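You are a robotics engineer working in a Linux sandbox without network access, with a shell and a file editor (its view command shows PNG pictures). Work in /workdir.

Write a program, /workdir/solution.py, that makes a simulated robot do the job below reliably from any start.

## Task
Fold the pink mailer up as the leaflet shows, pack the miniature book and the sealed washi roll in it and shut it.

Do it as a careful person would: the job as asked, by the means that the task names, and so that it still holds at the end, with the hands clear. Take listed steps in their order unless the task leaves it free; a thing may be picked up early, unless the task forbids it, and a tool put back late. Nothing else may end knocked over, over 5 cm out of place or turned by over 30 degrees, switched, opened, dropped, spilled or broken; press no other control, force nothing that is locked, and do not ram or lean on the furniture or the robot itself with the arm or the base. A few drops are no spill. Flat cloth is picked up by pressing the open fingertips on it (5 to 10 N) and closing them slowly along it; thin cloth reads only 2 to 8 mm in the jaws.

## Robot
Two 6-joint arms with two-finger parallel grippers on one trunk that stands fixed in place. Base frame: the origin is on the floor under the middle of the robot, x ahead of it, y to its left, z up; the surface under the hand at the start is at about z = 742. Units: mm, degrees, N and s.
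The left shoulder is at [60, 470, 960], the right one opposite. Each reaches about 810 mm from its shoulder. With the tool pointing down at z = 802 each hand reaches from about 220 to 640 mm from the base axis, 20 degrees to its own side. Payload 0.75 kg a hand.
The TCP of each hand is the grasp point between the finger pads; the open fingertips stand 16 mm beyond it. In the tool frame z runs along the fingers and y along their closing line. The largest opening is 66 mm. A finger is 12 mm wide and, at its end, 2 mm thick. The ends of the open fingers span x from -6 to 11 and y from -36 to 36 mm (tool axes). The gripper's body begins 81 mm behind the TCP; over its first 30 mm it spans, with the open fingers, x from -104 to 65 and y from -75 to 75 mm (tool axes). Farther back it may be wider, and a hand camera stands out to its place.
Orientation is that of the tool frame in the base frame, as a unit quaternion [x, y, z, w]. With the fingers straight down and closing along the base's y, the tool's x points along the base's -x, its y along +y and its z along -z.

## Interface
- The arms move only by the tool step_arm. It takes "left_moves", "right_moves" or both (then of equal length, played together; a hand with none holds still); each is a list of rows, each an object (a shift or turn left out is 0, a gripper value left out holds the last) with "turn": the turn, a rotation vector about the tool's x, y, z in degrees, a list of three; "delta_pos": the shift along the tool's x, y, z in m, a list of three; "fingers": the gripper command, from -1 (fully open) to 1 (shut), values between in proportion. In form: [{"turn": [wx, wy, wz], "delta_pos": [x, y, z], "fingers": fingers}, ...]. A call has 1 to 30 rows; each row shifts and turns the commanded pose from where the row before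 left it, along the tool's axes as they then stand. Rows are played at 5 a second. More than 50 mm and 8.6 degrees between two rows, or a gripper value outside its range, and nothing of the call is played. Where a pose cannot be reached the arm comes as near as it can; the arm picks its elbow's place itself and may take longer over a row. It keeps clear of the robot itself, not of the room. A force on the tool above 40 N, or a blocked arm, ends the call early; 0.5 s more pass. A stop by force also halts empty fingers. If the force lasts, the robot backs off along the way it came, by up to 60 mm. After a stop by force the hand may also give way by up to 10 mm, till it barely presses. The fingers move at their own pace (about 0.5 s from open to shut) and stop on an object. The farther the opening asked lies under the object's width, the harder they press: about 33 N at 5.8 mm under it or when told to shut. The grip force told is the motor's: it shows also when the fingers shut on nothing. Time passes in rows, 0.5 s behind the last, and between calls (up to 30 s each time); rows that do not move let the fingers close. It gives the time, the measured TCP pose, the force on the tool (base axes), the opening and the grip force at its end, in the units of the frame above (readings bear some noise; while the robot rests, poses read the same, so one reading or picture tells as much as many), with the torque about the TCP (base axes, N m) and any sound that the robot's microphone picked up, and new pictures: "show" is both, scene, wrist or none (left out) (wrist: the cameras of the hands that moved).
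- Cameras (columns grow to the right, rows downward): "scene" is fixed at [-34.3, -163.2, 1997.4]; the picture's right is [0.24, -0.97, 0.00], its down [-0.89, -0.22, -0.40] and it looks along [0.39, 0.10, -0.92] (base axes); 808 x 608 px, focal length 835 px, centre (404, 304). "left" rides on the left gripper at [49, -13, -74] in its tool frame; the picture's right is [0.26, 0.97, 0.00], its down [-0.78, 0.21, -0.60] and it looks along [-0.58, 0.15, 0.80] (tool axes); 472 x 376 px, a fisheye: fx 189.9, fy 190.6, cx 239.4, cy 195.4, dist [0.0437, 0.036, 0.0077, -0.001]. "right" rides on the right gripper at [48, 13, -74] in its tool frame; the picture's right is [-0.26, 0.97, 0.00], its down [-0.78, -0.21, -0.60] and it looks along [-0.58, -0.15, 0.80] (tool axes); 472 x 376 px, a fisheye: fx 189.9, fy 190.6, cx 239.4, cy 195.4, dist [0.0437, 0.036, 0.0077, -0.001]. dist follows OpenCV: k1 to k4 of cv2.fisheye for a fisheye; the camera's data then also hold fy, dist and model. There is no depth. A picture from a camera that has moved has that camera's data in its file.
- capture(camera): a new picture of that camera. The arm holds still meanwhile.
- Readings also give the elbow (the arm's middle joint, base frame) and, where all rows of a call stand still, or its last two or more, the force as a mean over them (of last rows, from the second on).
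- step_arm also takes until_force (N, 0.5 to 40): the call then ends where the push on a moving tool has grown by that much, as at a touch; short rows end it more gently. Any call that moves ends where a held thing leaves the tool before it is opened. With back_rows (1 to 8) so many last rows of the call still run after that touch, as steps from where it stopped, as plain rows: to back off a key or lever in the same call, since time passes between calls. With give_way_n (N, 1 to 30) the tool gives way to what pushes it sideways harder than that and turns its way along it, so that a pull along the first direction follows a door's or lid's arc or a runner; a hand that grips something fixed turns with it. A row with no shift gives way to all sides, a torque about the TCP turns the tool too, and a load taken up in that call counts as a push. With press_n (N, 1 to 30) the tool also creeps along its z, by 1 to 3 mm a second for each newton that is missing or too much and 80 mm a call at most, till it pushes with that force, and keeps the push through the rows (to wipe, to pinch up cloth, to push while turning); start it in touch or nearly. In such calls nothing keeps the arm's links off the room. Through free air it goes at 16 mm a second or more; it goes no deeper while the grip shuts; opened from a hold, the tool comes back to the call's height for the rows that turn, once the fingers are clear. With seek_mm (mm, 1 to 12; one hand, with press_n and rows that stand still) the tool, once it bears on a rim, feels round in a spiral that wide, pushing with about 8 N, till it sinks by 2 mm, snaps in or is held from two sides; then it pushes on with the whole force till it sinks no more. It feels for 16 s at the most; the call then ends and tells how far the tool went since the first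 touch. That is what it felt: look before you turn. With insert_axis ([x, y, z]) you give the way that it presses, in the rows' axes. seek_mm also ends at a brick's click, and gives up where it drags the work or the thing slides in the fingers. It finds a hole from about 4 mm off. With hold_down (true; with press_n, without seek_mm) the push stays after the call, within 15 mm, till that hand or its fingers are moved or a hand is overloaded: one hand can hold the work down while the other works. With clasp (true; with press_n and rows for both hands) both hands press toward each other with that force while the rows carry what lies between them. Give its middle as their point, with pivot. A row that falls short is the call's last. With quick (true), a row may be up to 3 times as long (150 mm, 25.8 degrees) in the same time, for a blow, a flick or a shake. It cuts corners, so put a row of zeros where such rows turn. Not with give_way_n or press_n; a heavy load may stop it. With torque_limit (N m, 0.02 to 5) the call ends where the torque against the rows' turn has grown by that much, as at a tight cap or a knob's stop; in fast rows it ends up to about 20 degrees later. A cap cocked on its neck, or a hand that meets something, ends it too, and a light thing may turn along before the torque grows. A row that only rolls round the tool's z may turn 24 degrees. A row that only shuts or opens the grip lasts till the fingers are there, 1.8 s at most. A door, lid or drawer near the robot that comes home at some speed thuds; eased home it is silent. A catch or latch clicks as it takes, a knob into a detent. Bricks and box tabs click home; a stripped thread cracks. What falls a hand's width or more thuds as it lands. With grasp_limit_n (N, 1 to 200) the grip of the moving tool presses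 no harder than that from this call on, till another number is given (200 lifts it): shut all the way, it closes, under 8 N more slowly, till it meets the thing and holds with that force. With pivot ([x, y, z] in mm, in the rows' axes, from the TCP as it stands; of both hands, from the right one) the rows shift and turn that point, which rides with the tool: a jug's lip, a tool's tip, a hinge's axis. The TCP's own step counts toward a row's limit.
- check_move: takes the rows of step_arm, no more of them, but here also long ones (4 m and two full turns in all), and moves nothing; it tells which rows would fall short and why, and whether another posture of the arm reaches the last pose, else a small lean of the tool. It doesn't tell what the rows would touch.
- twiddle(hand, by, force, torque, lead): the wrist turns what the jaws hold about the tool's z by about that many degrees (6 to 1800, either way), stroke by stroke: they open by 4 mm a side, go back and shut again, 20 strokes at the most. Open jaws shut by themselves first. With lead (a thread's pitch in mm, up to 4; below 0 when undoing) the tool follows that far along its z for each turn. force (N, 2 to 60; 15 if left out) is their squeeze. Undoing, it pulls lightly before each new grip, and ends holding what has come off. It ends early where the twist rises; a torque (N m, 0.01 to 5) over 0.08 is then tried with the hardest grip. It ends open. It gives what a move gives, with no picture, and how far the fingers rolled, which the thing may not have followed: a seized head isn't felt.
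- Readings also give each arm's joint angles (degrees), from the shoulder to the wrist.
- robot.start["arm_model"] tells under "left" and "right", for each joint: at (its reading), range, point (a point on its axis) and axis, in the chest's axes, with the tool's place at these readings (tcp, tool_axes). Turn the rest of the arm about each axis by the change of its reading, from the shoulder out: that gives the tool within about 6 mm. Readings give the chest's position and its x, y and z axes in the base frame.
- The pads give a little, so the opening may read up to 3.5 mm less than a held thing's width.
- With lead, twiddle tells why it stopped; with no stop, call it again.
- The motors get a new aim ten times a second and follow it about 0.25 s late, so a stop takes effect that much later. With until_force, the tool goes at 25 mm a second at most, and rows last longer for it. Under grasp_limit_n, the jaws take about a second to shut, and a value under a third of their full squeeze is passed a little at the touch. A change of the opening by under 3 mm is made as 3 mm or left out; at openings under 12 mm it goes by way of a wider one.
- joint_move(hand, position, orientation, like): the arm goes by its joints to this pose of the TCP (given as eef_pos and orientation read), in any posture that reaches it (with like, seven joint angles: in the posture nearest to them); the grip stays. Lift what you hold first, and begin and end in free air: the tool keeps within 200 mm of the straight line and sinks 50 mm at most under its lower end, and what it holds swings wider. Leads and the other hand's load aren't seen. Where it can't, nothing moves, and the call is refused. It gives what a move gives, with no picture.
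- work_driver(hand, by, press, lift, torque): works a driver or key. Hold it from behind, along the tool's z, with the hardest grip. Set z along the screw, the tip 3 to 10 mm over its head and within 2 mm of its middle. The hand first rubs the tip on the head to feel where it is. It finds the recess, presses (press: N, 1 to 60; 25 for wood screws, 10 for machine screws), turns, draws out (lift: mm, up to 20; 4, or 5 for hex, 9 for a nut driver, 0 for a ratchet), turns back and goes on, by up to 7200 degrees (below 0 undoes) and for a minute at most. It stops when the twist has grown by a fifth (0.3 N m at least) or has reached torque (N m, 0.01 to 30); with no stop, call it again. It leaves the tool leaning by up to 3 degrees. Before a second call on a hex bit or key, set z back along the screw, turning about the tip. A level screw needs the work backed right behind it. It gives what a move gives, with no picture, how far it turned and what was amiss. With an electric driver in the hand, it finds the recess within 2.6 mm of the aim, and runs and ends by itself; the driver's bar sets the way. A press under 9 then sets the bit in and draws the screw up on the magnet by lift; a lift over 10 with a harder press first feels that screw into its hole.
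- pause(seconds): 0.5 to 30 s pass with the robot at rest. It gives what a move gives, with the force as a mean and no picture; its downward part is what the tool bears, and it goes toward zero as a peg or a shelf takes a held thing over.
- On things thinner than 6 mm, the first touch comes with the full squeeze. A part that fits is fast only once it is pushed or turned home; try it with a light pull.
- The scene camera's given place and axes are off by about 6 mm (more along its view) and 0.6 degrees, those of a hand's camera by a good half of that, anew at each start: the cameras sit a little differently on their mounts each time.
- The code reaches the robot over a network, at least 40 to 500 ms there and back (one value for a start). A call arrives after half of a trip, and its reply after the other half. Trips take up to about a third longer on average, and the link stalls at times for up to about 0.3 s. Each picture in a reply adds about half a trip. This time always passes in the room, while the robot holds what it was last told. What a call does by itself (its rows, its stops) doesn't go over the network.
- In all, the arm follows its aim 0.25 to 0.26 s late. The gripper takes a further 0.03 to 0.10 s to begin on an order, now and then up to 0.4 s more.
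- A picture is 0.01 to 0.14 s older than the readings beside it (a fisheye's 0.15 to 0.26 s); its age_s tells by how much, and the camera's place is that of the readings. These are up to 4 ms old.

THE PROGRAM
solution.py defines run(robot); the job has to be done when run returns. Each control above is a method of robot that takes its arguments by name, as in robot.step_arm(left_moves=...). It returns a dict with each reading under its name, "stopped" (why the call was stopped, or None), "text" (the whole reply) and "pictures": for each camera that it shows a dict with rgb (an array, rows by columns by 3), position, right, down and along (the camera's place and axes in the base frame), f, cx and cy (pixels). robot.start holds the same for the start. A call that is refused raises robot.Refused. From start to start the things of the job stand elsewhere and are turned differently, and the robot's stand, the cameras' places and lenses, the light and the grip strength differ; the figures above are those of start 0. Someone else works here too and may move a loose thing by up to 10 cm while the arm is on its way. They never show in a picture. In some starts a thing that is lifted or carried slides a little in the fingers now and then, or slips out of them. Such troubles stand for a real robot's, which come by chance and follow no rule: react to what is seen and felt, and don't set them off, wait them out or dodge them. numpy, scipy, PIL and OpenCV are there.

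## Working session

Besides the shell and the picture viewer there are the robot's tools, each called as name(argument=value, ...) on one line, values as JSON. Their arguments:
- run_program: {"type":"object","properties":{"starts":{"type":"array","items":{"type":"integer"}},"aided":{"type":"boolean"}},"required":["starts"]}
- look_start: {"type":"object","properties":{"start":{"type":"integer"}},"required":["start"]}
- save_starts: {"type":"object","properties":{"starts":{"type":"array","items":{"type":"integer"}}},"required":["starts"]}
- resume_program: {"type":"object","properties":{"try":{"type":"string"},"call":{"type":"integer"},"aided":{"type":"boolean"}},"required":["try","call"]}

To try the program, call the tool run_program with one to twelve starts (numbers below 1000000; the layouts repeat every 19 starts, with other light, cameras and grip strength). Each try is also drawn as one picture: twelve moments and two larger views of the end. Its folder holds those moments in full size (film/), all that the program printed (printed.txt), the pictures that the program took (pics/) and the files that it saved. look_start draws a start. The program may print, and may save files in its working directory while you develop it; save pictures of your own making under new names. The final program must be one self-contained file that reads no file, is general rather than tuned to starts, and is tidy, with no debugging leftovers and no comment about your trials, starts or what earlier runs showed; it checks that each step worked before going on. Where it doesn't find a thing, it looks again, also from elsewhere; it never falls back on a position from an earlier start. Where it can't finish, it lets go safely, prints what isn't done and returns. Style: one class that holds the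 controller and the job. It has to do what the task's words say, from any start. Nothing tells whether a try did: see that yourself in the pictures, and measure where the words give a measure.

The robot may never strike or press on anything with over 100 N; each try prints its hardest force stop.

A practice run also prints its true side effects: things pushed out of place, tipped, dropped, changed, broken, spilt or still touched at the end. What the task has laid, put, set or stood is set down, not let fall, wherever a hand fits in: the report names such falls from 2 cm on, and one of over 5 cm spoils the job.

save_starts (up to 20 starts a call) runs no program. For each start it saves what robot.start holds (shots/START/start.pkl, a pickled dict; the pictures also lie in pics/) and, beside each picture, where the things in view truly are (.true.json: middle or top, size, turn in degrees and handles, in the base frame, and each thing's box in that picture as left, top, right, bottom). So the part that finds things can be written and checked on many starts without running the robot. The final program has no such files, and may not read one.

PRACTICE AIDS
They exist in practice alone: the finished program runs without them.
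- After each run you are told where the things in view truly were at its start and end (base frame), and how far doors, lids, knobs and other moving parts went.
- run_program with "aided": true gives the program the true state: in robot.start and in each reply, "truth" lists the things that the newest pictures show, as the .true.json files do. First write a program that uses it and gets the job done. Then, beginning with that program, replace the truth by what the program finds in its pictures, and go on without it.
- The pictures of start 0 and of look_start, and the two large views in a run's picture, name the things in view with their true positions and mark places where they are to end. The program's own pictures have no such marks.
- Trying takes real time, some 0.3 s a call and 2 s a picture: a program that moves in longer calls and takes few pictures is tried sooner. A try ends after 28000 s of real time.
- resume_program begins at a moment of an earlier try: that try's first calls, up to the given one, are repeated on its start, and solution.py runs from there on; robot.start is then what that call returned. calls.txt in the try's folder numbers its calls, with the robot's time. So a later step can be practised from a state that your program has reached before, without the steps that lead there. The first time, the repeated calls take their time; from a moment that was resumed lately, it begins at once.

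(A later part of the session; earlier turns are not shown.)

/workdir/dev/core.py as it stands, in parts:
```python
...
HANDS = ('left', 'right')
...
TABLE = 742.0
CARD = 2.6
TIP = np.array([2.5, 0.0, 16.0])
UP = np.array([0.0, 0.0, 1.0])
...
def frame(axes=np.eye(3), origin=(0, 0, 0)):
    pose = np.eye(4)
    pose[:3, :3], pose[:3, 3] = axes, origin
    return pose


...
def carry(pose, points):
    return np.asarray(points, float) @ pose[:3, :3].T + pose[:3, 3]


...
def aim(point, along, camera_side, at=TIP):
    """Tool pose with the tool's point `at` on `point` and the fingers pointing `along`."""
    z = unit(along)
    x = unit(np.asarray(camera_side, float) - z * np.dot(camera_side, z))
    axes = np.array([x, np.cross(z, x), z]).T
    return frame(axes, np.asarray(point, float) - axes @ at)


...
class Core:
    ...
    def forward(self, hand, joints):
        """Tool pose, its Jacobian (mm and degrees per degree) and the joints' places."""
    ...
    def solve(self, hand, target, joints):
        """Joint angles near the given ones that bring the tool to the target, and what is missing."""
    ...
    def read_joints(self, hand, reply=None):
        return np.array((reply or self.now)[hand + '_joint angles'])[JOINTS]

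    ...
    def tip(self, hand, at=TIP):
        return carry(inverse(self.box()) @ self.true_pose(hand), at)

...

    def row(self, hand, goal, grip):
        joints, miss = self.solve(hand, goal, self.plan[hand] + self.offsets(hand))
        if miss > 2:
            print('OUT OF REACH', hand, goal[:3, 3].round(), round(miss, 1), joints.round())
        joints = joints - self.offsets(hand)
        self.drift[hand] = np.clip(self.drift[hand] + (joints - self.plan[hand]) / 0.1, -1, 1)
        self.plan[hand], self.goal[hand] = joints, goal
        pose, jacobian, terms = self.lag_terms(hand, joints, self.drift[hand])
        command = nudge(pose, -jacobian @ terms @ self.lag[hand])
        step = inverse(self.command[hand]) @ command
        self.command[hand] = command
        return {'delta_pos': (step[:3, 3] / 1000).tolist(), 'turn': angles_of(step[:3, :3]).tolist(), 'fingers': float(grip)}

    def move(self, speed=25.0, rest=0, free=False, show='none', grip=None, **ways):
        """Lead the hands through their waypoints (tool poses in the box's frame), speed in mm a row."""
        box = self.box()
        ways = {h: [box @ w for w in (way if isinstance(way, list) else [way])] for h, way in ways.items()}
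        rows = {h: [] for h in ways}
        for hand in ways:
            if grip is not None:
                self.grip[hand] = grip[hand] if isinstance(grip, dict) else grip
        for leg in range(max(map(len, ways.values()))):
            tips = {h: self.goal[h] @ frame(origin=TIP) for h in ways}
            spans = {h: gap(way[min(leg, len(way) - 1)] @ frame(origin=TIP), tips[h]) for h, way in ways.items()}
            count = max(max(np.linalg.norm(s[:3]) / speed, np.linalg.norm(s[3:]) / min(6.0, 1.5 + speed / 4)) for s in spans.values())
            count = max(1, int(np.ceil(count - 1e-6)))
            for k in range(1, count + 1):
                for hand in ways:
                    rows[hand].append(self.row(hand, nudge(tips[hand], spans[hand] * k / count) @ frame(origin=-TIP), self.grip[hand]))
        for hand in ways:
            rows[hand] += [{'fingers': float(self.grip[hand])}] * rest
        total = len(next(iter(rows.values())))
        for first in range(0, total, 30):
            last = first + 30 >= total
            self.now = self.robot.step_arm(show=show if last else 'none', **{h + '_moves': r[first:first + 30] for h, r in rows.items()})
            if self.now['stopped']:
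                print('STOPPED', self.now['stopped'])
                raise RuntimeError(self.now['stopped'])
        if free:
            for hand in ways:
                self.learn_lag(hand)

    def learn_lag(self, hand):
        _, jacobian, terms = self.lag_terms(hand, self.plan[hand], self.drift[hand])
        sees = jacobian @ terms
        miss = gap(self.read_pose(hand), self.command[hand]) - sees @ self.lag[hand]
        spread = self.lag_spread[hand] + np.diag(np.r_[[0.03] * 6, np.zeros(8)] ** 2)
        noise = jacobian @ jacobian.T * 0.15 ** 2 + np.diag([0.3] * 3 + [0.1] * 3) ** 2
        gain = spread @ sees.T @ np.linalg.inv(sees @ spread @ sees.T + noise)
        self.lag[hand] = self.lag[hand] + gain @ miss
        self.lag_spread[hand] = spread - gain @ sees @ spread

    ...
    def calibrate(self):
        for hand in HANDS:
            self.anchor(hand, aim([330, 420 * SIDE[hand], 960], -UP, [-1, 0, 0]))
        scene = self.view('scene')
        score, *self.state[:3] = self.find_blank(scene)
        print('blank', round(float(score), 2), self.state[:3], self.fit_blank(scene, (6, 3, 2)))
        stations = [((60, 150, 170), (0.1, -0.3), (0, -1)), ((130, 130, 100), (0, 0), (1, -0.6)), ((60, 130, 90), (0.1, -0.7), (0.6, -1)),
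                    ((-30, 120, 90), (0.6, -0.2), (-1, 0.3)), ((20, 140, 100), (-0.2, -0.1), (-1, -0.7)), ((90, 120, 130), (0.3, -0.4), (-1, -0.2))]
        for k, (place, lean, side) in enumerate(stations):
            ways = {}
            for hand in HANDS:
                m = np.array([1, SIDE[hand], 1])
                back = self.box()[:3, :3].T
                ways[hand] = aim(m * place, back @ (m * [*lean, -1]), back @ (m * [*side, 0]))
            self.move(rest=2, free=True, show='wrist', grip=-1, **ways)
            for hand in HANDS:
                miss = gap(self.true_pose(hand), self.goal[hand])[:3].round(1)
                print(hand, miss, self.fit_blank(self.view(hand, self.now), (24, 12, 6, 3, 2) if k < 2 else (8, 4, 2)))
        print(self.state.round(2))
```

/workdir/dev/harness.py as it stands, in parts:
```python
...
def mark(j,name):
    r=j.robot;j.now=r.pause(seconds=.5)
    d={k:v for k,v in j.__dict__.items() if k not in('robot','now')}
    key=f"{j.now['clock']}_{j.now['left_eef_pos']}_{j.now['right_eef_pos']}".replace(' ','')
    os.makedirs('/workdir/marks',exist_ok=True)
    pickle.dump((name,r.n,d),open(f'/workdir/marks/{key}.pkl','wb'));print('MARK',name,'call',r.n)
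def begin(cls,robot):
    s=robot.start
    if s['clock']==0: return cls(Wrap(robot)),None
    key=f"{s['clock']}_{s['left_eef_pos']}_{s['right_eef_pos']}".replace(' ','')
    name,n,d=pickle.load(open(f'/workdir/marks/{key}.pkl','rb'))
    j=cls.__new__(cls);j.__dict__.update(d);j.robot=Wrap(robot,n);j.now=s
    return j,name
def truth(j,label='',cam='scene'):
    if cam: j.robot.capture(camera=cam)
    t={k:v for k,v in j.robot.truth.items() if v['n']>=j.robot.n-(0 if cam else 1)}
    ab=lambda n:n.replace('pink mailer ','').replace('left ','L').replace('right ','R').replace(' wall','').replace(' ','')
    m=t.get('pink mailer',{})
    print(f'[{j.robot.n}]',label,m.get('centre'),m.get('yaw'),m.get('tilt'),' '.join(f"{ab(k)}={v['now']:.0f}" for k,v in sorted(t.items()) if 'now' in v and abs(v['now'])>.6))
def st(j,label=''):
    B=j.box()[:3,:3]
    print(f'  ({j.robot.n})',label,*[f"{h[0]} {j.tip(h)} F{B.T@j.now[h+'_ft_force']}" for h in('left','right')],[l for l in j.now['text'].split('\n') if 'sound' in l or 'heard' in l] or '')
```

```bash
cd /workdir
python3 - <<'E'
s=open('dev/core.py').read()
s=s.replace("((130, 130, 100), (0, 0), (1, -0.6)), ((60, 130, 90), (0.1, -0.7), (0.6, -1)),","((130, 130, 100), (0, 0), (0.3, -1)), ((60, 130, 90), (0.1, -0.7), (0.1, -1)),")
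open('dev/core.py','w').write(s)
E
cat > solution.py <<'E'
import sys; sys.path.insert(0,'/workdir/dev')
from core import *
from harness import *
def run(robot):
    j,at=begin(Core,robot)
    if at is None:
        j.calibrate(); mark(j,'cal')
    F=np.array([2.5,-34,16.])
    R=lambda v,z:aim([0,-v,z],[0,.9,-1],[-1,0,0],F)
    L=lambda z:aim([0,40,z],[0,-.35,-1],[-1,0,0])
    j.move(free=True,grip={'left':1,'right':-1},left=L(40),right=R(222,40));st(j,'pre')
    for z in (10,6,4,2,0,-2,-4,-6,-8):
        j.move(speed=4,left=L(z),right=R(222,max(z-2,-5)));st(j,(z,j.tip('right',F)))
    mark(j,'down')
    for v,z in ((218,-2),(214,-2),(211,-2),(208,-2),(205,-2),(202,-2),(202,1),(201,4),(198,10),(190,20)):
        j.move(speed=2,right=R(v,z));st(j,(v,z,j.tip('right',F)))
        if v<210: truth(j,cam='right')
E
```

```text
(no output)
```

run_program(starts=[10], aided=true)

```text
start 10: the program ran to its end; ended at 53 s after 38 calls; force stops 0; side effects: mailer is still touched; mailer right inner is still touched; picture: runs/006_start10/film.png
truly, at the start (base frame, mm): pink mailer middle [316.0, 61.0, 743.0], turned -92.0 degrees; miniature book middle [476.0, -193.0, 751.0], turned 166.0 degrees; pink mailer inside top [320.0, 61.0, 745.0], turned -92.0 degrees; sealed washi roll middle [553.0, 236.0, 750.0], turned -68.0 degrees; pink mailer left inner wall middle [322.0, 244.0, 743.0], turned to 0.0 degrees (shut 90.0, open 0.0); pink mailer left wall top middle [321.0, 212.0, 743.0], turned to 0.0 degrees (shut 90.0, open 0.0); pink mailer left back ear middle [402.0, 167.0, 743.0], turned to 0.0 degrees (shut 90.0, open 0.0); pink mailer left outer wall middle [320.0, 179.0, 743.0], turned to -0.0 degrees (shut 90.0, open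 0.0); folded blue t-shirt middle [369.0, 420.0, 773.0], turned -89.0 degrees; pink mailer left lid wing middle [485.0, 154.0, 743.0], turned to 0.0 degrees (shut 90.0, open 0.0); pink mailer left front ear middle [238.0, 172.0, 743.0], turned to -0.0 degrees (shut 90.0, open 0.0); folded blue t-shirt middle [379.0, 424.0, 752.0], turned -91.0 degrees; pink mailer right wall top middle [311.0, -90.0, 743.0], turned to 0.0 degrees (shut 90.0, open 0.0); pink mailer right inner wall middle [310.0, -122.0, 743.0], turned to 0.0 degrees (shut 90.0, open 0.0); pink mailer right outer wall middle [312.0, -57.0, 743.0], turned to -0.0 degrees (shut 90.0, open 0.0); pink mailer right back ear middle [395.0, -50.0, 743.0], turned to 0.0 degrees (shut 90.0, open 0.0)
truly, at the end (base frame, mm): pink mailer middle [322.0, 58.0, 743.0], turned -91.0 degrees; miniature book middle [476.0, -193.0, 751.0], turned 166.0 degrees; pink mailer inside top [326.0, 58.0, 745.0], turned -91.0 degrees; sealed washi roll middle [553.0, 236.0, 750.0], turned -68.0 degrees; pink mailer right inner wall middle [319.0, -125.0, 748.0], turned to 4.4 degrees (shut 90.0, open 0.0); pink mailer right wall top middle [319.0, -93.0, 744.0], turned to 3.2 degrees (shut 90.0, open 0.0); pink mailer left outer wall middle [324.0, 176.0, 744.0], turned to 0.1 degrees (shut 90.0, open 0.0); pink mailer right outer wall middle [320.0, -60.0, 743.0], turned to -0.0 degrees (shut 90.0, open 0.0); pink mailer front wall middle [239.0, 60.0, 744.0], turned to 0.0 degrees (shut 90.0, open 0.0); pink mailer back wall middle [406.0, 57.0, 744.0], turned to 0.0 degrees (shut 90.0, open 0.0); pink mailer left front ear middle [242.0, 168.0, 744.0], turned to 0.0 degrees (shut 90.0, open 0.0); pink mailer left back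 ear middle [406.0, 165.0, 744.0], turned to 0.0 degrees (shut 90.0, open 0.0); pink mailer left wall top middle [325.0, 209.0, 744.0], turned to -0.0 degrees (shut 90.0, open 0.0); pink mailer right back ear middle [402.0, -52.0, 744.0], turned to 0.0 degrees (shut 90.0, open 0.0); pink mailer right front ear middle [238.0, -49.0, 744.0], turned to 0.0 degrees (shut 90.0, open 0.0); pink mailer left inner wall middle [326.0, 241.0, 744.0], turned to -0.0 degrees (shut 90.0, open 0.0)
truly, parts that move: pink mailer left inner wall turns from 90 (shut) to 0 (open) degrees: 0 at the start, 0 to 0 on the way, -0 at the end; pink mailer left wall top turns from 90 (shut) to 0 (open) degrees: 0 at the start, 0 to 0 on the way, -0 at the end; pink mailer left back ear turns from 90 (shut) to 0 (open) degrees: 0 at the start, 0 to 0 on the way, 0 at the end; pink mailer left outer wall turns from 90 (shut) to 0 (open) degrees: -0 at the start, -0 to 0.1 on the way, 0.1 at the end; pink mailer left lid wing turns from 90 (shut) to 0 (open) degrees: 0 at the start, 0 to 0 on the way, 0 at the end; pink mailer left front ear turns from 90 (shut) to 0 (open) degrees: -0 at the start, -0 to -0 on the way, 0 at the end; pink mailer right wall top turns from 90 (shut) to 0 (open) degrees: 0 at the start, 0 to 3.2 on the way, 3.2 at the end; pink mailer right inner wall turns from 90 (shut) to 0 (open) degrees: 0 at the start, 0 to 4.4 on the way, 4.4 at the end
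9, -222.8,    1.6])) l [-2.7 40.6  3.6] F[-0.7  2.   3.7] r [   1.2 -197.5   24.3] F[-2.5 -3.2  4.2] 
  (15) (2, array([   1.5, -222.5,    1.4])) l [-2.3 40.   3.4] F[-2.5  3.4  9.8] r [   2.  -197.4   24.3] F[-5.6 -6.2 10.5] 
  (16) (0, array([   1.6, -222.4,    1.3])) l [-2.1 39.8  3.4] F[-5.4  5.7 13.6] r [   2.1 -197.3   24.3] F[-7.5 -8.7 13.7] 
  (17) (-2, array([   2.3, -221.9,    1.1])) l [-0.4 37.3  3.4] F[-2.   4.1 12. ] r [   3.1 -196.9   24.2] F[ -7.1 -11.6  19.7] 
  (18) (-4, array([   2.8, -221.4,    1. ])) l [-0.1 37.2  3.3] F[-4.7  6.  16.9] r [   3.7 -196.5   24.1] F[ -9.7 -14.6  25. ] 
  (19) (-6, array([   2.7, -221.4,    0.9])) l [-0.  37.   3.3] F[-5.5  8.5 18.7] r [   3.7 -196.5   24. ] F[ -9.6 -14.4  24.3] 
  (20) (-8, array([   2.7, -221.4,    0.7])) l [ 1.4 35.4  3.4] F[-6.9  9.1 21.8] r [   3.7 -196.6   23.9] F[ -7.9 -13.8  24.3] 
MARK down call 21
  (22) (218, -2, array([   2. , -218.9,    1.8])) l [ 1.5 34.7  3.6] F[-6.   8.7 21.6] r [   2.1 -193.6   24.6] F[-2.  -1.8 -0.9] 
  (23) (214, -2, array([   6.2, -218.4,    1. ])) l [ 1.7 34.7  3.5] F[-6.4 10.  22.3] r [   6.7 -193.3   23.9] F[ -3.1 -11.6  15.6] 
  (24) (211, -2, array([   8.3, -218.2,    1. ])) l [ 1.7 34.7  3.5] F[-8.1  9.8 23.2] r [   8.9 -193.    23.9] F[ -3.9 -13.3  16.2] 
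  (25) (208, -2, array([   9.1, -217.9,    1. ])) l [ 1.9 34.8  3.4] F[-6.9  9.6 22.5] r [   9.9 -192.7   23.8] F[ -7.9 -20.6  23.3] 
[26]  [320.0, 55.0, 743.0] -92.0 0 
  (27) (205, -2, array([   9.4, -217.8,    1.1])) l [ 2.  34.8  3.4] F[-7.6  9.7 22.8] r [  10.6 -192.5   23.7] F[ -8.6 -22.7  25.2] 
[28]  [320.0, 55.0, 743.0] -92.0 0 
  (29) (202, -2, array([  10.8, -215.6,    1.2])) l [ 2.7 35.3  3.2] F[-6.2 11.3 21.9] r [  11.9 -190.3   23.9] F[ -8.1 -22.6  25.4] 
[30]  [321.0, 57.0, 743.0] -91.0 0 
  (31) (202, 1, array([  11.9, -215. ,    1.5])) l [ 3.1 35.6  3.3] F[-8.3 12.9 24.7] r [  12.7 -189.7   24.2] F[ -0.3 -12.4   4.4] 
[32]  [322.0, 58.0, 743.0] -91.0 0 
  (33) (201, 4, array([  11.9, -215.1,    1.6])) l [ 3.1 35.6  3.3] F[-8.1 11.5 25.6] r [  12.7 -189.6   24. ] F[  1.2 -11.5  -0.1] 
[34]  [322.0, 58.0, 743.0] -91.0 0 
  (35) (198, 10, array([  12.4, -214.8,    3.3])) l [ 3.2 35.7  3.3] F[-7.2 11.9 24.4] r [  13.2 -189.    25.4] F[  2.6 -13.3  -2.6] 
[36]  [322.0, 58.0, 743.0] -91.0 0 Router=1
  (37) (190, 20, array([  14. , -213.6,   11.7])) l [ 3.2 36.1  3.5] F[-6.5 10.4 23.3] r [  15.1 -187.7   33.6] F[  0.6 -16.5  -1.5] 
[38]  [322.0, 58.0, 743.0] -91.0 0 Rinner=4 Rwalltop=3
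```

```bash
cd /workdir; cat >> dev/harness.py <<'E'
LOG=[]
def log(j,tag=''):
    LOG.append(dict(tag=tag,now={k:v for k,v in j.now.items() if k not in('pictures','truth')},cmd=dict(j.command),goal=dict(j.goal),plan=dict(j.plan),drift=dict(j.drift),lag=dict(j.lag),state=j.state))
    pickle.dump((j.chain,LOG),open('log.pkl','wb'))
E
cat > solution.py <<'E'
import sys; sys.path.insert(0,'/workdir/dev')
from core import *
from harness import *
def run(robot):
    j,at=begin(Core,robot)
    for pl,pr,al,ar in (([170,170],[-20,-240],[0,0,-1],[0,0,-1]),([110,190],[100,-190],[0,-.3,-1],[-.3,.6,-1])):
        L=lambda d:aim(np.r_[pl,0]+d,al,[-1,0,0]);R=lambda d:aim(np.r_[pr,0]+d,ar,[-1,0,0])
        j.move(free=True,grip=1,left=L([0,0,40]),right=R([0,0,40]))
        for z in (10,6,4,3,2,1,0,-1,-2,-3,-4,-5,-6):
            j.move(speed=4,rest=2,left=L([0,0,z]),right=R([0,0,z]));log(j,z)
        for d in ([2,0,-6],[4,0,-6],[0,0,-6],[-4,0,-6],[0,0,-6],[0,3,-6],[0,-3,-6],[0,0,-6],[0,0,-3],[0,0,0],[0,0,3],[0,0,6]):
            j.move(speed=4,rest=2,left=L(d),right=R(d));log(j,d)
        j.move(left=L([0,0,40]),right=R([0,0,40]))
E
cat > tmp/an10.py <<'E'
import sys;sys.path.insert(0,'dev')
from core import *
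import pickle,glob
np.set_printoptions(precision=2,suppress=True,linewidth=200)
chain,L=pickle.load(open(sorted(glob.glob('runs/*/log.pkl'))[-1],'rb'))
j=Core.__new__(Core);j.chain=chain
for h in HANDS:
    E=[];Tq=[]
    for l in L:
        j.now=l['now'];j.state=l['state'];q=j.read_joints(h);qc,_=j.solve(h,l['cmd'][h],q)
        _,J,_=j.forward(h,q);F=np.array(j.now[h+'_ft_force']);M=np.array(j.now[h+'_torque'])
        tau=np.degrees(J[:3]).T@F/1000+J[3:].T@M
        E.append(q-qc);Tq.append(tau)
        if h=='right' and len(E)<=25: print(l['tag'],j.tip(h).round(1),F,M,q-qc,tau)
    E=np.array(E);Tq=np.array(Tq)
    for a in (slice(0,25),slice(25,50)):
      print(h,[np.polyfit(E[a,k],Tq[a,k],1).round(2).tolist()+[np.corrcoef(E[a,k],Tq[a,k])[0,1].round(2).item()] for k in range(6)])
E
```

```text
(no output)
```

resume_program(try="runs/006_start10", call=10)

```text
start 10: the program crashed; ended at 27 s after 0 calls; force stops 0; side effects: none; picture: runs/007_start10/film.png
truly, at the start (base frame, mm): pink mailer middle [316.0, 61.0, 743.0], turned -92.0 degrees; miniature book middle [476.0, -193.0, 751.0], turned 166.0 degrees; pink mailer inside top [320.0, 61.0, 745.0], turned -92.0 degrees; sealed washi roll middle [553.0, 236.0, 750.0], turned -68.0 degrees; pink mailer left inner wall middle [322.0, 244.0, 743.0], turned to 0.0 degrees (shut 90.0, open 0.0); pink mailer left wall top middle [321.0, 212.0, 743.0], turned to 0.0 degrees (shut 90.0, open 0.0); pink mailer left back ear middle [402.0, 167.0, 743.0], turned to 0.0 degrees (shut 90.0, open 0.0); pink mailer left outer wall middle [320.0, 179.0, 743.0], turned to -0.0 degrees (shut 90.0, open 0.0); folded blue t-shirt middle [369.0, 420.0, 773.0], turned -89.0 degrees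; pink mailer left lid wing middle [485.0, 154.0, 743.0], turned to 0.0 degrees (shut 90.0, open 0.0); pink mailer left front ear middle [238.0, 172.0, 743.0], turned to -0.0 degrees (shut 90.0, open 0.0); folded blue t-shirt middle [379.0, 424.0, 752.0], turned -91.0 degrees; pink mailer right wall top middle [311.0, -90.0, 743.0], turned to 0.0 degrees (shut 90.0, open 0.0); pink mailer right inner wall middle [310.0, -122.0, 743.0], turned to 0.0 degrees (shut 90.0, open 0.0); pink mailer right outer wall middle [312.0, -57.0, 743.0], turned to -0.0 degrees (shut 90.0, open 0.0); pink mailer right back ear middle [395.0, -50.0, 743.0], turned to 0.0 degrees (shut 90.0, open 0.0)
truly, at the end (base frame, mm): pink mailer middle [316.0, 61.0, 743.0], turned -92.0 degrees; miniature book middle [476.0, -193.0, 751.0], turned 166.0 degrees; pink mailer inside top [320.0, 61.0, 745.0], turned -92.0 degrees; sealed washi roll middle [553.0, 236.0, 750.0], turned -68.0 degrees; pink mailer left back ear middle [402.0, 167.0, 743.0], turned to 0.0 degrees (shut 90.0, open 0.0); pink mailer right back ear middle [395.0, -50.0, 743.0], turned to 0.0 degrees (shut 90.0, open 0.0); pink mailer right lid wing middle [479.0, -43.0, 743.0], turned to 0.0 degrees (shut 90.0, open 0.0); pink mailer left lid wing middle [485.0, 154.0, 743.0], turned to 0.0 degrees (shut 90.0, open 0.0); pink mailer left outer wall middle [320.0, 179.0, 743.0], turned to -0.0 degrees (shut 90.0, open 0.0); pink mailer left wall top middle [321.0, 212.0, 743.0], turned to 0.0 degrees (shut 90.0, open 0.0); pink mailer right outer wall middle [312.0, -57.0, 743.0], turned to -0.0 degrees (shut 90.0, open 0.0); pink mailer right wall top middle [311.0, -90.0, 743.0], turned to 0.0 degrees (shut 90.0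, open 0.0); pink mailer left inner wall middle [322.0, 244.0, 743.0], turned to 0.0 degrees (shut 90.0, open 0.0); pink mailer right inner wall middle [310.0, -122.0, 743.0], turned to 0.0 degrees (shut 90.0, open 0.0); pink mailer back wall middle [400.0, 59.0, 743.0], turned to -0.0 degrees (shut 90.0, open 0.0); pink mailer lid middle [482.0, 56.0, 743.0], turned to -0.0 degrees (shut 90.0, open 0.0)
truly, parts that move: pink mailer left inner wall turns from 90 (shut) to 0 (open) degrees: 0 at the start, 0 to 0 on the way, 0 at the end; pink mailer left wall top turns from 90 (shut) to 0 (open) degrees: 0 at the start, 0 to 0 on the way, 0 at the end; pink mailer left back ear turns from 90 (shut) to 0 (open) degrees: 0 at the start, 0 to 0 on the way, 0 at the end; pink mailer left outer wall turns from 90 (shut) to 0 (open) degrees: -0 at the start, -0 to -0 on the way, -0 at the end; pink mailer left lid wing turns from 90 (shut) to 0 (open) degrees: 0 at the start, 0 to 0 on the way, 0 at the end; pink mailer left front ear turns from 90 (shut) to 0 (open) degrees: -0 at the start, -0 to -0 on the way, -0 at the end; pink mailer right wall top turns from 90 (shut) to 0 (open) degrees: 0 at the start, 0 to 0 on the way, 0 at the end; pink mailer right inner wall turns from 90 (shut) to 0 (open) degrees: 0 at the start, 0 to 0 on the way, 0 at the end
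Traceback (most recent call last):
  File "solution.py", line 5, in run
    j,at=begin(Core,robot)
         ~~~~~^^^^^^^^^^^^
  File "/workdir/dev/harness.py", line 22, in begin
    name,n,d=pickle.load(open(f'/workdir/marks/{key}.pkl','rb'))
                         ~~~~^^^^^^^^^^^^^^^^^^^^^^^^^^^^^^^^^^
FileNotFoundError: [Errno 2] No such file or directory: '/workdir/marks/26.6_[403.6,185.1,878.6]_[400.7,-63.3,890.0].pkl'
```

```bash
cd /workdir; python3 tmp/an10.py
```

```text
Traceback (most recent call last):
  File "/workdir/tmp/an10.py", line 10, in <module>
    j.now=l['now'];j.state=l['state'];q=j.read_joints(h);qc,_=j.solve(h,l['cmd'][h],q)
          ~^^^^^^^
TypeError: tuple indices must be integers or slices, not str
```

```bash
cd /workdir; ls marks; sed -n 8,12p runs/006_start10/calls.txt; cat runs/007_start10/calls.txt | tail -3; head -20 runs/006_start10/printed.txt
```

```text
26.6_[403.9,185.1,878.7]_[400.5,-63.3,889.9].pkl
29.2_[405.0,185.2,879.9]_[400.7,-62.3,889.4].pkl
39.3_[316.1,103.7,755.7]_[314.6,-158.8,769.1].pkl
8 22.4 s step_arm
9 25.1 s step_arm
10 26.6 s pause
11 28.8 s step_arm
12 31.1 s step_arm
8 22.4 s step_arm
9 25.1 s step_arm
10 26.6 s pause
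blank 0.91 [310.  66.   0.] (np.int64(252), np.float64(0.1444714980274816))
left [-1.9  0.6 -3.1] (np.int64(141), np.float64(0.14701026367616188))
right [-0.6 -1.  -4. ] (np.int64(123), np.float64(0.16339946541019498))
left [0.3 1.5 2.3] (np.int64(79), np.float64(0.23413891061529046))
right [-0.1  0.3  0.6] (np.int64(75), np.float64(0.21494797934591287))
left [ 1.5 -0.8 -0.5] (np.int64(137), np.float64(0.1684083487856158))
right [-0.1 -0.1 -3.2] (np.int64(124), np.float64(0.13921434499304586))
left [-0.6  1.  -0.2] (np.int64(151), np.float64(0.2065053353430126))
right [-1.7  2.4  1.7] (np.int64(138), np.float64(0.1177838178369505))
left [ 0.3  0.8 -0.1] (np.int64(77), np.float64(0.4674688750435386))
right [ 0.6 -2.   1.4] (np.int64(73), np.float64(0.27170666846042435))
left [-2.1  0.4 -1.9] (np.int64(128), np.float64(0.07967705283512623))
right [-0.1 -0.7 -0.9] (np.int64(124), np.float64(0.11992163659130975))
[316.8  57.1  -2.8  -0.5  -2.4   0.5  -0.4  -0.3  -1.8  -0.3  -0.4   0.3   3.4  -2.3   2.    2.5  -1.4  -4.5   0.2   0.2  -0.1  -0.6   0.1  -0.5  -0.6   4.    5.5  -2.3  -5.4   5.    0.1   0.1   0.2]
MARK cal call 10
  (11) pre l [-1.  40.7 40. ] F[-2.7  2.8  0.9] r [   0.5 -197.3   60.3] F[-0.3 -0.3  1.8] 
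  (12) (10, array([   0.6, -223. ,    8.8])) l [-1.9 39.7  9.2] F[ 0.7 -1.   1.3] r [   0.9 -197.7   31.4] F[-1.7 -2.8  2.6] 
  (13) (6, array([   0.9, -223.1,    4.1])) l [-2.5 40.5  4.6] F[-1.7  1.2  3. ] r [   1.2 -197.7   26.8] F[-2.2 -1.9  2.7] 
  (14) (4, array([   0.9, -222.8,    1.6])) l [-2.7 40.6  3.6] F[-0.7  2.   3.7] r [   1.2 -197.5   24.3] F[-2.5 -3.2  4.2] 
  (15) (2, array([   1.5, -222.5,    1.4])) l [-2.3 40.   3.4] F[-2.5  3.4  9.8] r [   2.  -197.4   24.3] F[-5.6 -6.2 10.5] 
```

```bash
cd /workdir; python3 - <<'E'
s=open('dev/harness.py').read()
s=s.replace("""    key=f"{s['clock']}_{s['left_eef_pos']}_{s['right_eef_pos']}".replace(' ','')
    name,n,d=pickle.load(open(f'/workdir/marks/{key}.pkl','rb'))
""","""    def dist(f):
        c,l,r=map(eval,os.path.basename(f)[:-4].split('_'))
        return abs(c-s['clock'])*3+np.linalg.norm(np.r_[l,r]-np.r_[s['left_eef_pos'],s['right_eef_pos']])
    f=min(glob.glob('/workdir/marks/*.pkl'),key=dist)
    name,n,d=pickle.load(open(f,'rb'));print('RESUME',name,round(dist(f),1))
""")
open('dev/harness.py','w').write(s)
E
```

```text
(no output)
```

resume_program(try="runs/006_start10", call=10)

```text
start 10: the program ran to its end; ended at 99 s after 54 calls; force stops 0; side effects: none; picture: runs/008_start10/film.png
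truly, at the start (base frame, mm): pink mailer middle [316.0, 61.0, 743.0], turned -92.0 degrees; miniature book middle [476.0, -193.0, 751.0], turned 166.0 degrees; pink mailer inside top [320.0, 61.0, 745.0], turned -92.0 degrees; sealed washi roll middle [553.0, 236.0, 750.0], turned -68.0 degrees; pink mailer left inner wall middle [322.0, 244.0, 743.0], turned to 0.0 degrees (shut 90.0, open 0.0); pink mailer left wall top middle [321.0, 212.0, 743.0], turned to 0.0 degrees (shut 90.0, open 0.0); pink mailer left back ear middle [402.0, 167.0, 743.0], turned to 0.0 degrees (shut 90.0, open 0.0); pink mailer left outer wall middle [320.0, 179.0, 743.0], turned to -0.0 degrees (shut 90.0, open 0.0); folded blue t-shirt middle [369.0, 420.0, 773.0], turned -89.0 degrees; pink mailer left lid wing middle [485.0, 154.0, 743.0], turned to 0.0 degrees (shut 90.0, open 0.0); pink mailer left front ear middle [238.0, 172.0, 743.0], turned to -0.0 degrees (shut 90.0, open 0.0); folded blue t-shirt middle [379.0, 424.0, 752.0], turned -91.0 degrees; pink mailer right wall top middle [311.0, -90.0, 743.0], turned to 0.0 degrees (shut 90.0, open 0.0); pink mailer right inner wall middle [310.0, -122.0, 743.0], turned to 0.0 degrees (shut 90.0, open 0.0); pink mailer right outer wall middle [312.0, -57.0, 743.0], turned to -0.0 degrees (shut 90.0, open 0.0); pink mailer right back ear middle [395.0, -50.0, 743.0], turned to 0.0 degrees (shut 90.0, open 0.0)
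truly, at the end (base frame, mm): pink mailer middle [316.0, 61.0, 743.0], turned -92.0 degrees; miniature book middle [476.0, -193.0, 751.0], turned 166.0 degrees; pink mailer inside top [320.0, 61.0, 745.0], turned -92.0 degrees; sealed washi roll middle [553.0, 236.0, 750.0], turned -68.0 degrees; pink mailer right back ear middle [395.0, -50.0, 743.0], turned to 0.0 degrees (shut 90.0, open 0.0); pink mailer left back ear middle [402.0, 167.0, 743.0], turned to 0.0 degrees (shut 90.0, open 0.0); pink mailer right inner wall middle [310.0, -122.0, 743.0], turned to 0.0 degrees (shut 90.0, open 0.0); pink mailer left lid wing middle [485.0, 154.0, 743.0], turned to 0.0 degrees (shut 90.0, open 0.0); pink mailer left inner wall middle [322.0, 244.0, 743.0], turned to 0.0 degrees (shut 90.0, open 0.0); pink mailer right lid wing middle [479.0, -43.0, 743.0], turned to 0.0 degrees (shut 90.0, open 0.0); pink mailer right wall top middle [311.0, -90.0, 743.0], turned to 0.0 degrees (shut 90.0, open 0.0); pink mailer left wall top middle [321.0, 212.0, 743.0], turned to 0.0 degrees (shut 90.0, open 0.0); pink mailer right outer wall middle [312.0, -57.0, 743.0], turned to -0.0 degrees (shut 90.0, open 0.0); pink mailer left outer wall middle [320.0, 179.0, 743.0], turned to -0.0 degrees (shut 90.0, open 0.0); folded blue t-shirt middle [369.0, 420.0, 773.0], turned -89.0 degrees; folded blue t-shirt middle [379.0, 424.0, 752.0], turned -91.0 degrees
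truly, parts that move: pink mailer left inner wall turns from 90 (shut) to 0 (open) degrees: 0 at the start, 0 to 0 on the way, 0 at the end; pink mailer left wall top turns from 90 (shut) to 0 (open) degrees: 0 at the start, 0 to 0 on the way, 0 at the end; pink mailer left back ear turns from 90 (shut) to 0 (open) degrees: 0 at the start, 0 to 0 on the way, 0 at the end; pink mailer left outer wall turns from 90 (shut) to 0 (open) degrees: -0 at the start, -0 to -0 on the way, -0 at the end; pink mailer left lid wing turns from 90 (shut) to 0 (open) degrees: 0 at the start, 0 to 0 on the way, 0 at the end; pink mailer left front ear turns from 90 (shut) to 0 (open) degrees: -0 at the start, -0 to -0 on the way, -0 at the end; pink mailer right wall top turns from 90 (shut) to 0 (open) degrees: 0 at the start, 0 to 0 on the way, 0 at the end; pink mailer right inner wall turns from 90 (shut) to 0 (open) degrees: 0 at the start, 0 to 0 on the way, 0 at the end
RESUME cal 0.4
```

```bash
cd /workdir; python3 tmp/an10.py
```

```text
left [[1.04, -0.16, 0.62], [1.65, -3.12, 0.66], [2.44, -1.22, 0.76], [0.21, -0.03, 0.1], [1.97, -0.13, 0.66], [-0.04, 0.01, -0.27]]
left [[0.85, -0.01, 0.72], [2.66, -3.11, 0.82], [3.84, -1.19, 0.86], [0.25, -0.02, 0.46], [2.42, 0.2, 0.91], [-0.07, -0.0, -0.52]]
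10 [ -21.5 -241.7   10. ] [0.2 0.1 2.4] [-0.12  0.05  0.04] [-0.23  0.07  0.17  0.12  0.28 -0.48] [ 0.   -0.81 -0.42 -0.06  0.06 -0.04]
6 [ -21.3 -241.7    5.7] [ 1.  -0.2  1.7] [-0.18  0.05  0.04] [-0.23  0.06  0.15  0.11  0.21 -0.48] [-0.3  -0.55 -0.35 -0.17  0.06 -0.04]
4 [ -21.2 -241.6    2.6] [0.7 0.  2.7] [-0.12  0.09  0.02] [-0.23  0.25  0.15  0.11  0.03 -0.48] [-0.19 -0.95 -0.55 -0.08  0.03 -0.02]
3 [ -21.4 -242.     1.7] [0.3 0.5 2.1] [-0.11  0.07  0.  ] [-0.23  0.2   0.15  0.11  0.08 -0.48] [ 0.02 -0.77 -0.52  0.   -0.01  0.  ]
2 [ -21.5 -242.1    0.9] [-1.1 -0.4  5.3] [-0.13  0.03  0.07] [-0.23  0.24  0.15  0.11  0.14 -0.57] [ 0.31 -1.67 -0.43 -0.02  0.26 -0.07]
1 [ -21.4 -242.1    0.8] [ 0.3 -2.5  9.6] [-0.12  0.11  0.04] [-0.23  0.09  0.15  0.11  0.29 -0.57] [-0.62 -3.08 -0.83 -0.21  0.41 -0.04]
0 [ -21.3 -242.1    0.8] [-1.6 -3.6 11.6] [-0.18  0.11  0.05] [-0.23 -0.07  0.15  0.11  0.45 -0.57] [-0.3  -3.37 -0.26 -0.15  0.85 -0.05]
-1 [ -21.3 -242.1    0.7] [-2.4 -3.8 14.7] [-0.23  0.08  0.02] [-0.23 -0.22  0.16  0.11  0.6  -0.57] [-0.13 -4.38 -0.53 -0.1   0.96 -0.02]
-2 [ -21.3 -242.1    0.7] [-3.  -5.7 18.9] [-0.24  0.12  0.03] [-0.23 -0.38  0.17  0.11  0.66 -0.57] [-0.38 -5.55 -0.45 -0.17  1.32 -0.03]
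-3 [ -21.2 -242.1    0.5] [-4.6 -6.7 21.4] [-0.31  0.15 -0.03] [-0.23 -0.54  0.29  0.12  0.81 -0.58] [-0.19 -6.04 -0.04 -0.06  1.72  0.03]
-4 [ -21.1 -242.1    0.5] [-4.4 -7.1 24.2] [-0.3   0.14  0.03] [-0.23 -0.69  0.31  0.12  0.87 -0.58] [-0.28 -7.07 -0.5  -0.15  1.71 -0.03]
-5 [ -21.  -242.1    0.5] [-5.  -9.3 27.4] [-0.36  0.19  0.  ] [-0.23 -0.85  0.33  0.11  1.02 -0.58] [-0.64 -7.77 -0.09 -0.22  2.17 -0.  ]
-6 [ -21.  -242.     0.4] [-6.3 -9.5 30.2] [-0.37  0.22  0.01] [-0.23 -1.01  0.36  0.11  1.07 -0.58] [-0.29 -8.61 -0.17 -0.12  2.35 -0.01]
[2, 0, -6] [ -21.  -242.     0.5] [-11.6 -13.2  30. ] [-0.27  0.2   0.04] [ 0.26 -0.95  1.04  0.11  1.29 -0.33] [ 0.47 -7.38  2.52  0.08  3.53 -0.04]
[4, 0, -6] [ -21.  -242.1    0.5] [-14.  -15.8  29.9] [-0.2   0.14  0.04] [ 0.51 -1.08  1.32  0.11  1.15 -0.08] [ 0.58 -6.71  4.02  0.11  4.16 -0.04]
[0, 0, -6] [ -21.3 -241.8    0.7] [-3.8 -5.5 14.6] [-0.28  0.23 -0.03] [-0.13  0.55  0.2  -0.07  1.37  0.1 ] [-0.15 -3.76  0.6  -0.    1.54  0.03]
[-4, 0, -6] [ -21.4 -241.8    0.7] [-1.6 -3.5 10.2] [-0.22  0.17 -0.01] [-0.55  0.71 -0.15 -0.28  1.26 -0.21] [-0.33 -2.79  0.03 -0.08  0.9   0.01]
[0, 0, -6] [ -21.  -241.9    0.5] [-11.3 -12.8  26.2] [-0.09  0.11 -0.07] [ 0.11 -0.92  0.97  0.01  1.04  0.32] [ 0.37 -6.25  2.8   0.2   3.26  0.07]
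[0, 3, -6] [ -21.  -241.8    0.5] [-10.3 -16.1  27.2] [-0.16  0.04 -0.01] [-0.4  -1.09  1.25 -0.29  1.24  0.04] [-0.62 -6.22  3.51 -0.21  3.68  0.01]
[0, -3, -6] [ -21.1 -242.     0.6] [-2.6 -1.7 11.1] [-0.23  0.16  0.  ] [ 0.28  0.62  0.02  0.31  0.97 -0.2 ] [ 0.38 -3.29 -0.5   0.11  0.73  0.  ]
[0, 0, -6] [ -21.1 -241.9    0.4] [-11.7 -14.8  27.7] [-0.12  0.08 -0.02] [-0.33 -1.02  1.16  0.31  0.84 -0.89] [ 0.08 -6.42  3.35  0.03  3.6   0.02]
[0, 0, -3] [ -18.3 -236.9    1.7] [ 0.1 -0.1 -1.4] [-0.01  0.08 -0.01] [-0.13  0.98  0.75  0.13 -0.21 -0.3 ] [-0.06  0.59  0.33  0.03  0.08  0.01]
[0, 0, 0] [ -19.1 -238.     2.1] [ 0.2 -0.2 -4.1] [ 0.1  -0.06 -0.03] [-0.13  1.45  0.61  0.03 -0.18 -0.3 ] [-0.14  1.45  0.68 -0.   -0.05  0.03]
[0, 0, 3] [ -19.3 -238.     4.5] [ 0.2  1.  -3.5] [ 0.11 -0.09 -0.03] [-0.13  1.52  0.61  0.03 -0.24 -0.1 ] [ 0.14  1.    0.13  0.07 -0.28  0.03]
[0, 0, 6] [ -19.4 -238.1    6.7] [ 1.3  0.6 -4.4] [ 0.13 -0.06 -0.01] [-0.13  1.68  0.64  0.04 -0.31 -0.1 ] [-0.26  1.28  0.15 -0.05 -0.34  0.01]
right [[1.12, 0.07, 0.75], [3.32, -3.51, 0.9], [3.22, -0.93, 0.92], [0.19, -0.06, 0.23], [2.08, 0.08, 0.8], [0.06, 0.02, 0.53]]
right [[1.24, 0.27, 0.48], [1.96, -2.95, 0.79], [2.93, -1.03, 0.84], [0.31, 0.03, 0.38], [2.94, -0.69, 0.77], [-0.05, -0.02, -0.63]]
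```

```bash
cd /workdir
cat >> dev/harness.py <<'E'
from core import *
from scipy.spatial import cKDTree
def _box(x,y,z,s=10):
    g=[np.linspace(a,b,max(2,int((b-a)/s)+1)) for a,b in(x,y,z)]
    P=np.stack(np.meshgrid(*g,indexing='ij'),-1);m=np.ones(P.shape[:3],bool);m[1:-1,1:-1,1:-1]=0
    return P[m]
BODY=np.vstack([_box((-35,33),(-75,75),(-105,-70)),_box((33,62),(-22,22),(-95,-72)),_box((-108,-35),(-23,23),(-150,-85)),_box((-35,35),(-35,35),(-230,-105))])
def fingers(op):
    P=[]
    for d in (0,3,7,12,18,25,32,39,46,56,66,76):
        w=min(2.7+.42*d,28);t=min(1.5+.52*d,28);c=2.5*max(0,1-d/80)
        for x in np.linspace(-w,w,max(2,int(w/3)+1)):
            for y in (0,t/2,t):
                for sg in(1,-1): P.append((c+x,sg*(y+op/2),16-d))
    return np.array(P)
def cloud(X,grip): return carry(X,np.vstack([BODY,fingers(33*(1-grip))]))
def clearance(j):
    c={h:cloud(j.goal[h],j.grip[h]) for h in HANDS}
    return cKDTree(c['left']).query(c['right'])[0].min(),[carry(j.goal[h],BODY)[:,2].min()-TABLE for h in HANDS]
E
python3 - <<'E'
s=open('dev/core.py').read()
s=s.replace("def row(self, hand, goal, grip):","def row(self, hand, goal, grip, firm=False):")
s=s.replace("        self.drift[hand] = np.clip(self.drift[hand] + (joints","        if not firm:\n            self.drift[hand] = np.clip(self.drift[hand] + (joints")
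s=s.replace("grip=None, **ways):","grip=None, firm=False, **ways):").replace("frame(origin=-TIP), self.grip[hand]))","frame(origin=-TIP), self.grip[hand], firm))")
s=s.replace("""        for hand in ways:
            rows[hand] += [""","""            self.audit()
        for hand in ways:
            rows[hand] += [""")
s=s.replace("    def learn_lag(","""    def audit(self):
        import harness
        d, low = harness.clearance(self)
        if d < 10 or min(low) < 15:
            print('CLOSE', round(d), np.round(low))

    def press(self, hand, point, along, side, force, at=TIP):
        \"\"\"Come down on a point of the box's frame until the push has grown by about that force.\"\"\"
        point = np.array(point, float)
        self.move(free=True, **{hand: aim(point + UP * 14, along, side, at)})
        self.move(speed=4, free=True, rest=2, **{hand: aim(point + UP * 6, along, side, at)})
        idle = self.now[hand + '_ft_force'][2]
        height = 6 - (self.tip(hand, at)[2] - point[2] - 6) - 3.5
        for _ in range(10):
            self.move(speed=4, rest=2, firm=True, **{hand: aim(point + UP * height, along, side, at)})
            push = self.now[hand + '_ft_force'][2] - idle
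            if push > force - 1.2:
                break
            height -= 1.5 if push < 2 else min(1.5, (force - push) / 3)
        return height, push

    def learn_lag(""")
open('dev/core.py','w').write(s)
E
cat > solution.py <<'E'
import sys; sys.path.insert(0,'/workdir/dev')
from core import *
from harness import *
def run(robot):
    j,at=begin(Core,robot)
    F=np.array([2.5,-33,16.])
    S=[0,-1,0]
    def R(u,z,a): return aim([u,-45,z],[np.sin(np.radians(a)),0,-np.cos(np.radians(a))],[0,1,0],F)
    print(R(0,0,40)[:3,:3])
    j.move(free=True,grip={'left':1,'right':-1},left=aim([35,70,50],[-.2,-.5,-1],[-1,0,0]),right=R(-116,50,40));st(j,'pre')
    print(j.press('left',[35,70,CARD],[-.2,-.5,-1],[-1,0,0],10));st(j)
    a=np.radians(40)
    h,p=j.press('right',[-116,-45,0],[np.sin(a),0,-np.cos(a)],[0,1,0],3,F);st(j,(h,p,j.tip('right',F)))
    mark(j,'down')
    for u,z in ((-114,h),(-112,h+.5),(-110,h+1),(-108,h+2),(-106,h+4),(-104,h+8),(-100,15),(-92,22)):
        j.move(speed=2,right=R(u,z,40));st(j,(u,z,j.tip('right',F)))
    truth(j,cam='right')
    for ang in (30,60,90,110,130,145):
        way=lambda b,d=0:R(-54-38*np.cos(np.radians(b))-d*np.sin(np.radians(b)),38*np.sin(np.radians(b))-d*np.cos(np.radians(b))+1,min(40,max(90-b,-10)))
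        j.move(speed=5,right=[way(b) for b in np.arange(max(30,ang-60),ang+1,5)]);st(j,ang);truth(j,'held',cam='right')
        j.move(speed=8,right=[way(b) for b in np.arange(ang,max(ang-61,19),-10)]);truth(j,'back',cam='right')
    j.robot.pause(seconds=10);truth(j,'wait')
E
```

```text
(no output)
```

resume_program(try="runs/006_start10", call=10, aided=true)

```text
start 10: the program crashed; ended at 75 s after 35 calls; force stops 0; side effects: mailer is still touched; picture: runs/009_start10/film.png
truly, at the start (base frame, mm): pink mailer middle [316.0, 61.0, 743.0], turned -92.0 degrees; miniature book middle [476.0, -193.0, 751.0], turned 166.0 degrees; pink mailer inside top [320.0, 61.0, 745.0], turned -92.0 degrees; sealed washi roll middle [553.0, 236.0, 750.0], turned -68.0 degrees; pink mailer left inner wall middle [322.0, 244.0, 743.0], turned to 0.0 degrees (shut 90.0, open 0.0); pink mailer left wall top middle [321.0, 212.0, 743.0], turned to 0.0 degrees (shut 90.0, open 0.0); pink mailer left back ear middle [402.0, 167.0, 743.0], turned to 0.0 degrees (shut 90.0, open 0.0); pink mailer left outer wall middle [320.0, 179.0, 743.0], turned to -0.0 degrees (shut 90.0, open 0.0); folded blue t-shirt middle [369.0, 420.0, 773.0], turned -89.0 degrees; pink mailer left lid wing middle [485.0, 154.0, 743.0], turned to 0.0 degrees (shut 90.0, open 0.0); pink mailer left front ear middle [238.0, 172.0, 743.0], turned to -0.0 degrees (shut 90.0, open 0.0); folded blue t-shirt middle [379.0, 424.0, 752.0], turned -91.0 degrees; pink mailer right wall top middle [311.0, -90.0, 743.0], turned to 0.0 degrees (shut 90.0, open 0.0); pink mailer right inner wall middle [310.0, -122.0, 743.0], turned to 0.0 degrees (shut 90.0, open 0.0); pink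 mailer right outer wall middle [312.0, -57.0, 743.0], turned to -0.0 degrees (shut 90.0, open 0.0); pink mailer right back ear middle [395.0, -50.0, 743.0], turned to 0.0 degrees (shut 90.0, open 0.0)
truly, at the end (base frame, mm): pink mailer middle [320.0, 57.0, 743.0], turned -92.0 degrees; miniature book middle [476.0, -193.0, 751.0], turned 166.0 degrees; pink mailer inside top [324.0, 57.0, 745.0], turned -92.0 degrees; sealed washi roll middle [553.0, 236.0, 750.0], turned -68.0 degrees; pink mailer left back ear middle [406.0, 162.0, 744.0], turned to 0.0 degrees (shut 90.0, open 0.0); pink mailer left outer wall middle [324.0, 175.0, 744.0], turned to 0.0 degrees (shut 90.0, open 0.0); pink mailer left wall top middle [326.0, 208.0, 744.0], turned to -0.0 degrees (shut 90.0, open 0.0); pink mailer back wall middle [403.0, 54.0, 743.0], turned to 0.0 degrees (shut 90.0, open 0.0); pink mailer left inner wall middle [327.0, 240.0, 744.0], turned to -0.0 degrees (shut 90.0, open 0.0); pink mailer left lid wing middle [489.0, 149.0, 744.0], turned to 0.0 degrees (shut 90.0, open 0.0); pink mailer left front ear middle [242.0, 169.0, 744.0], turned to 0.0 degrees (shut 90.0, open 0.0); pink mailer lid middle [485.0, 51.0, 744.0], turned to -0.0 degrees (shut 90.0, open 0.0); pink mailer front wall middle [237.0, 60.0, 744.0], turned to 0.0 degrees (shut 90.0, open 0.0); pink mailer right outer wall middle [315.0, -61.0, 744.0], turned to -0.0 degrees (shut 90.0, open 0.0); pink mailer right front ear middle [233.0, -48.0, 744.0], turned to 0.0 degrees (shut 90.0, open 0.0); pink mailer right wall top middle [314.0, -94.0, 744.0], turned to 0.0 degrees (shut 90.0, open 0.0)
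truly, parts that move: pink mailer left inner wall turns from 90 (shut) to 0 (open) degrees: 0 at the start, 0 to 0 on the way, -0 at the end; pink mailer left wall top turns from 90 (shut) to 0 (open) degrees: 0 at the start, 0 to 0 on the way, -0 at the end; pink mailer left back ear turns from 90 (shut) to 0 (open) degrees: 0 at the start, 0 to 0 on the way, 0 at the end; pink mailer left outer wall turns from 90 (shut) to 0 (open) degrees: -0 at the start, -0 to -0 on the way, 0 at the end; pink mailer left lid wing turns from 90 (shut) to 0 (open) degrees: 0 at the start, 0 to 0 on the way, 0 at the end; pink mailer left front ear turns from 90 (shut) to 0 (open) degrees: -0 at the start, -0 to -0 on the way, 0 at the end; pink mailer right wall top turns from 90 (shut) to 0 (open) degrees: 0 at the start, 0 to 0 on the way, 0 at the end; pink mailer right inner wall turns from 90 (shut) to 0 (open) degrees: 0 at the start, 0 to 0 on the way, -0 at the end
 61. 175.]
  (39) (-92, 22, array([ -16.9, -116.3,  174.5])) l [42.9 69.3  4.3] F[-3.6  2.  12.6] r [   8.8 -108.   193.5] F[ 0.7  0.9 -2.9] 
[40]  [320.0, 57.0, 743.0] -92.0 0 
OUT OF REACH right [240.  13. 796.] 66.6 [ 84.  45.  83. -47.  60. 175.]
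OUT OF REACH right [243.  13. 795.] 66.3 [ 84.  45.  82. -48.  60. 175.]
  (41) 30 l [42.9 69.3  4.3] F[-3.4  3.7 11.8] r [ 12.7 -99.2 161.9] F[-1.4 -5.4 -0.3] 
[42] held [320.0, 57.0, 743.0] -92.0 0 
OUT OF REACH right [243.  13. 795.] 66.3 [ 84.  45.  82. -48.  60. 175.]
OUT OF REACH right [240.  13. 789.] 68.2 [ 84.  46.  82. -48.  60. 175.]
[44] back [320.0, 57.0, 743.0] -92.0 0 
OUT OF REACH right [241.  13. 792.] 67.3 [ 84.  45.  82. -48.  60. 175.]
OUT OF REACH right [243.  13. 795.] 66.3 [ 84.  45.  82. -48.  60. 175.]
OUT OF REACH right [244.  13. 798.] 65.4 [ 83.  45.  82. -48.  60. 175.]
OUT OF REACH right [246.  13. 801.] 64.4 [ 83.  44.  82. -47.  60. 175.]
OUT OF REACH right [249.  13. 803.] 63.5 [ 83.  44.  82. -47.  60. 175.]
OUT OF REACH right [251.  13. 806.] 62.5 [ 83.  44.  82. -47.  60. 175.]
OUT OF REACH right [254.  13. 806.] 58.2 [ 82.  43.  82. -45.  59. 175.]
OUT OF REACH right [257.  13. 806.] 53.1 [ 80.  43.  82. -42.  59. 175.]
OUT OF REACH right [259.  12. 806.] 47.2 [ 79.  42.  81. -39.  58. 175.]
OUT OF REACH right [262.  12. 806.] 40.6 [ 78.  42.  81. -36.  58. 175.]
Traceback (most recent call last):
  File "solution.py", line 20, in run
    j.move(speed=5,right=[way(b) for b in np.arange(max(30,ang-60),ang+1,5)]);st(j,ang);truth(j,'held',cam='right')
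    ~~~~~~^^^^^^^^^^^^^^^^^^^^^^^^^^^^^^^^^^^^^^^^^^^^^^^^^^^^^^^^^^^^^^^^^^^
  File "/workdir/dev/core.py", line 220, in move
    self.now = self.robot.step_arm(show=show if last else 'none', **{h + '_moves': r[first:first + 30] for h, r in rows.items()})
               ~~~~~~~~~~~~~~~~~~~^^^^^^^^^^^^^^^^^^^^^^^^^^^^^^^^^^^^^^^^^^^^^^^^^^^^^^^^^^^^^^^^^^^^^^^^^^^^^^^^^^^^^^^^^^^^^^^
  File "/workdir/dev/harness.py", line 8, in g
    s.n+=1;o=f(**a)
             ~^^^^^
Refused: row 1 steps farther than a row can; nothing moved
```

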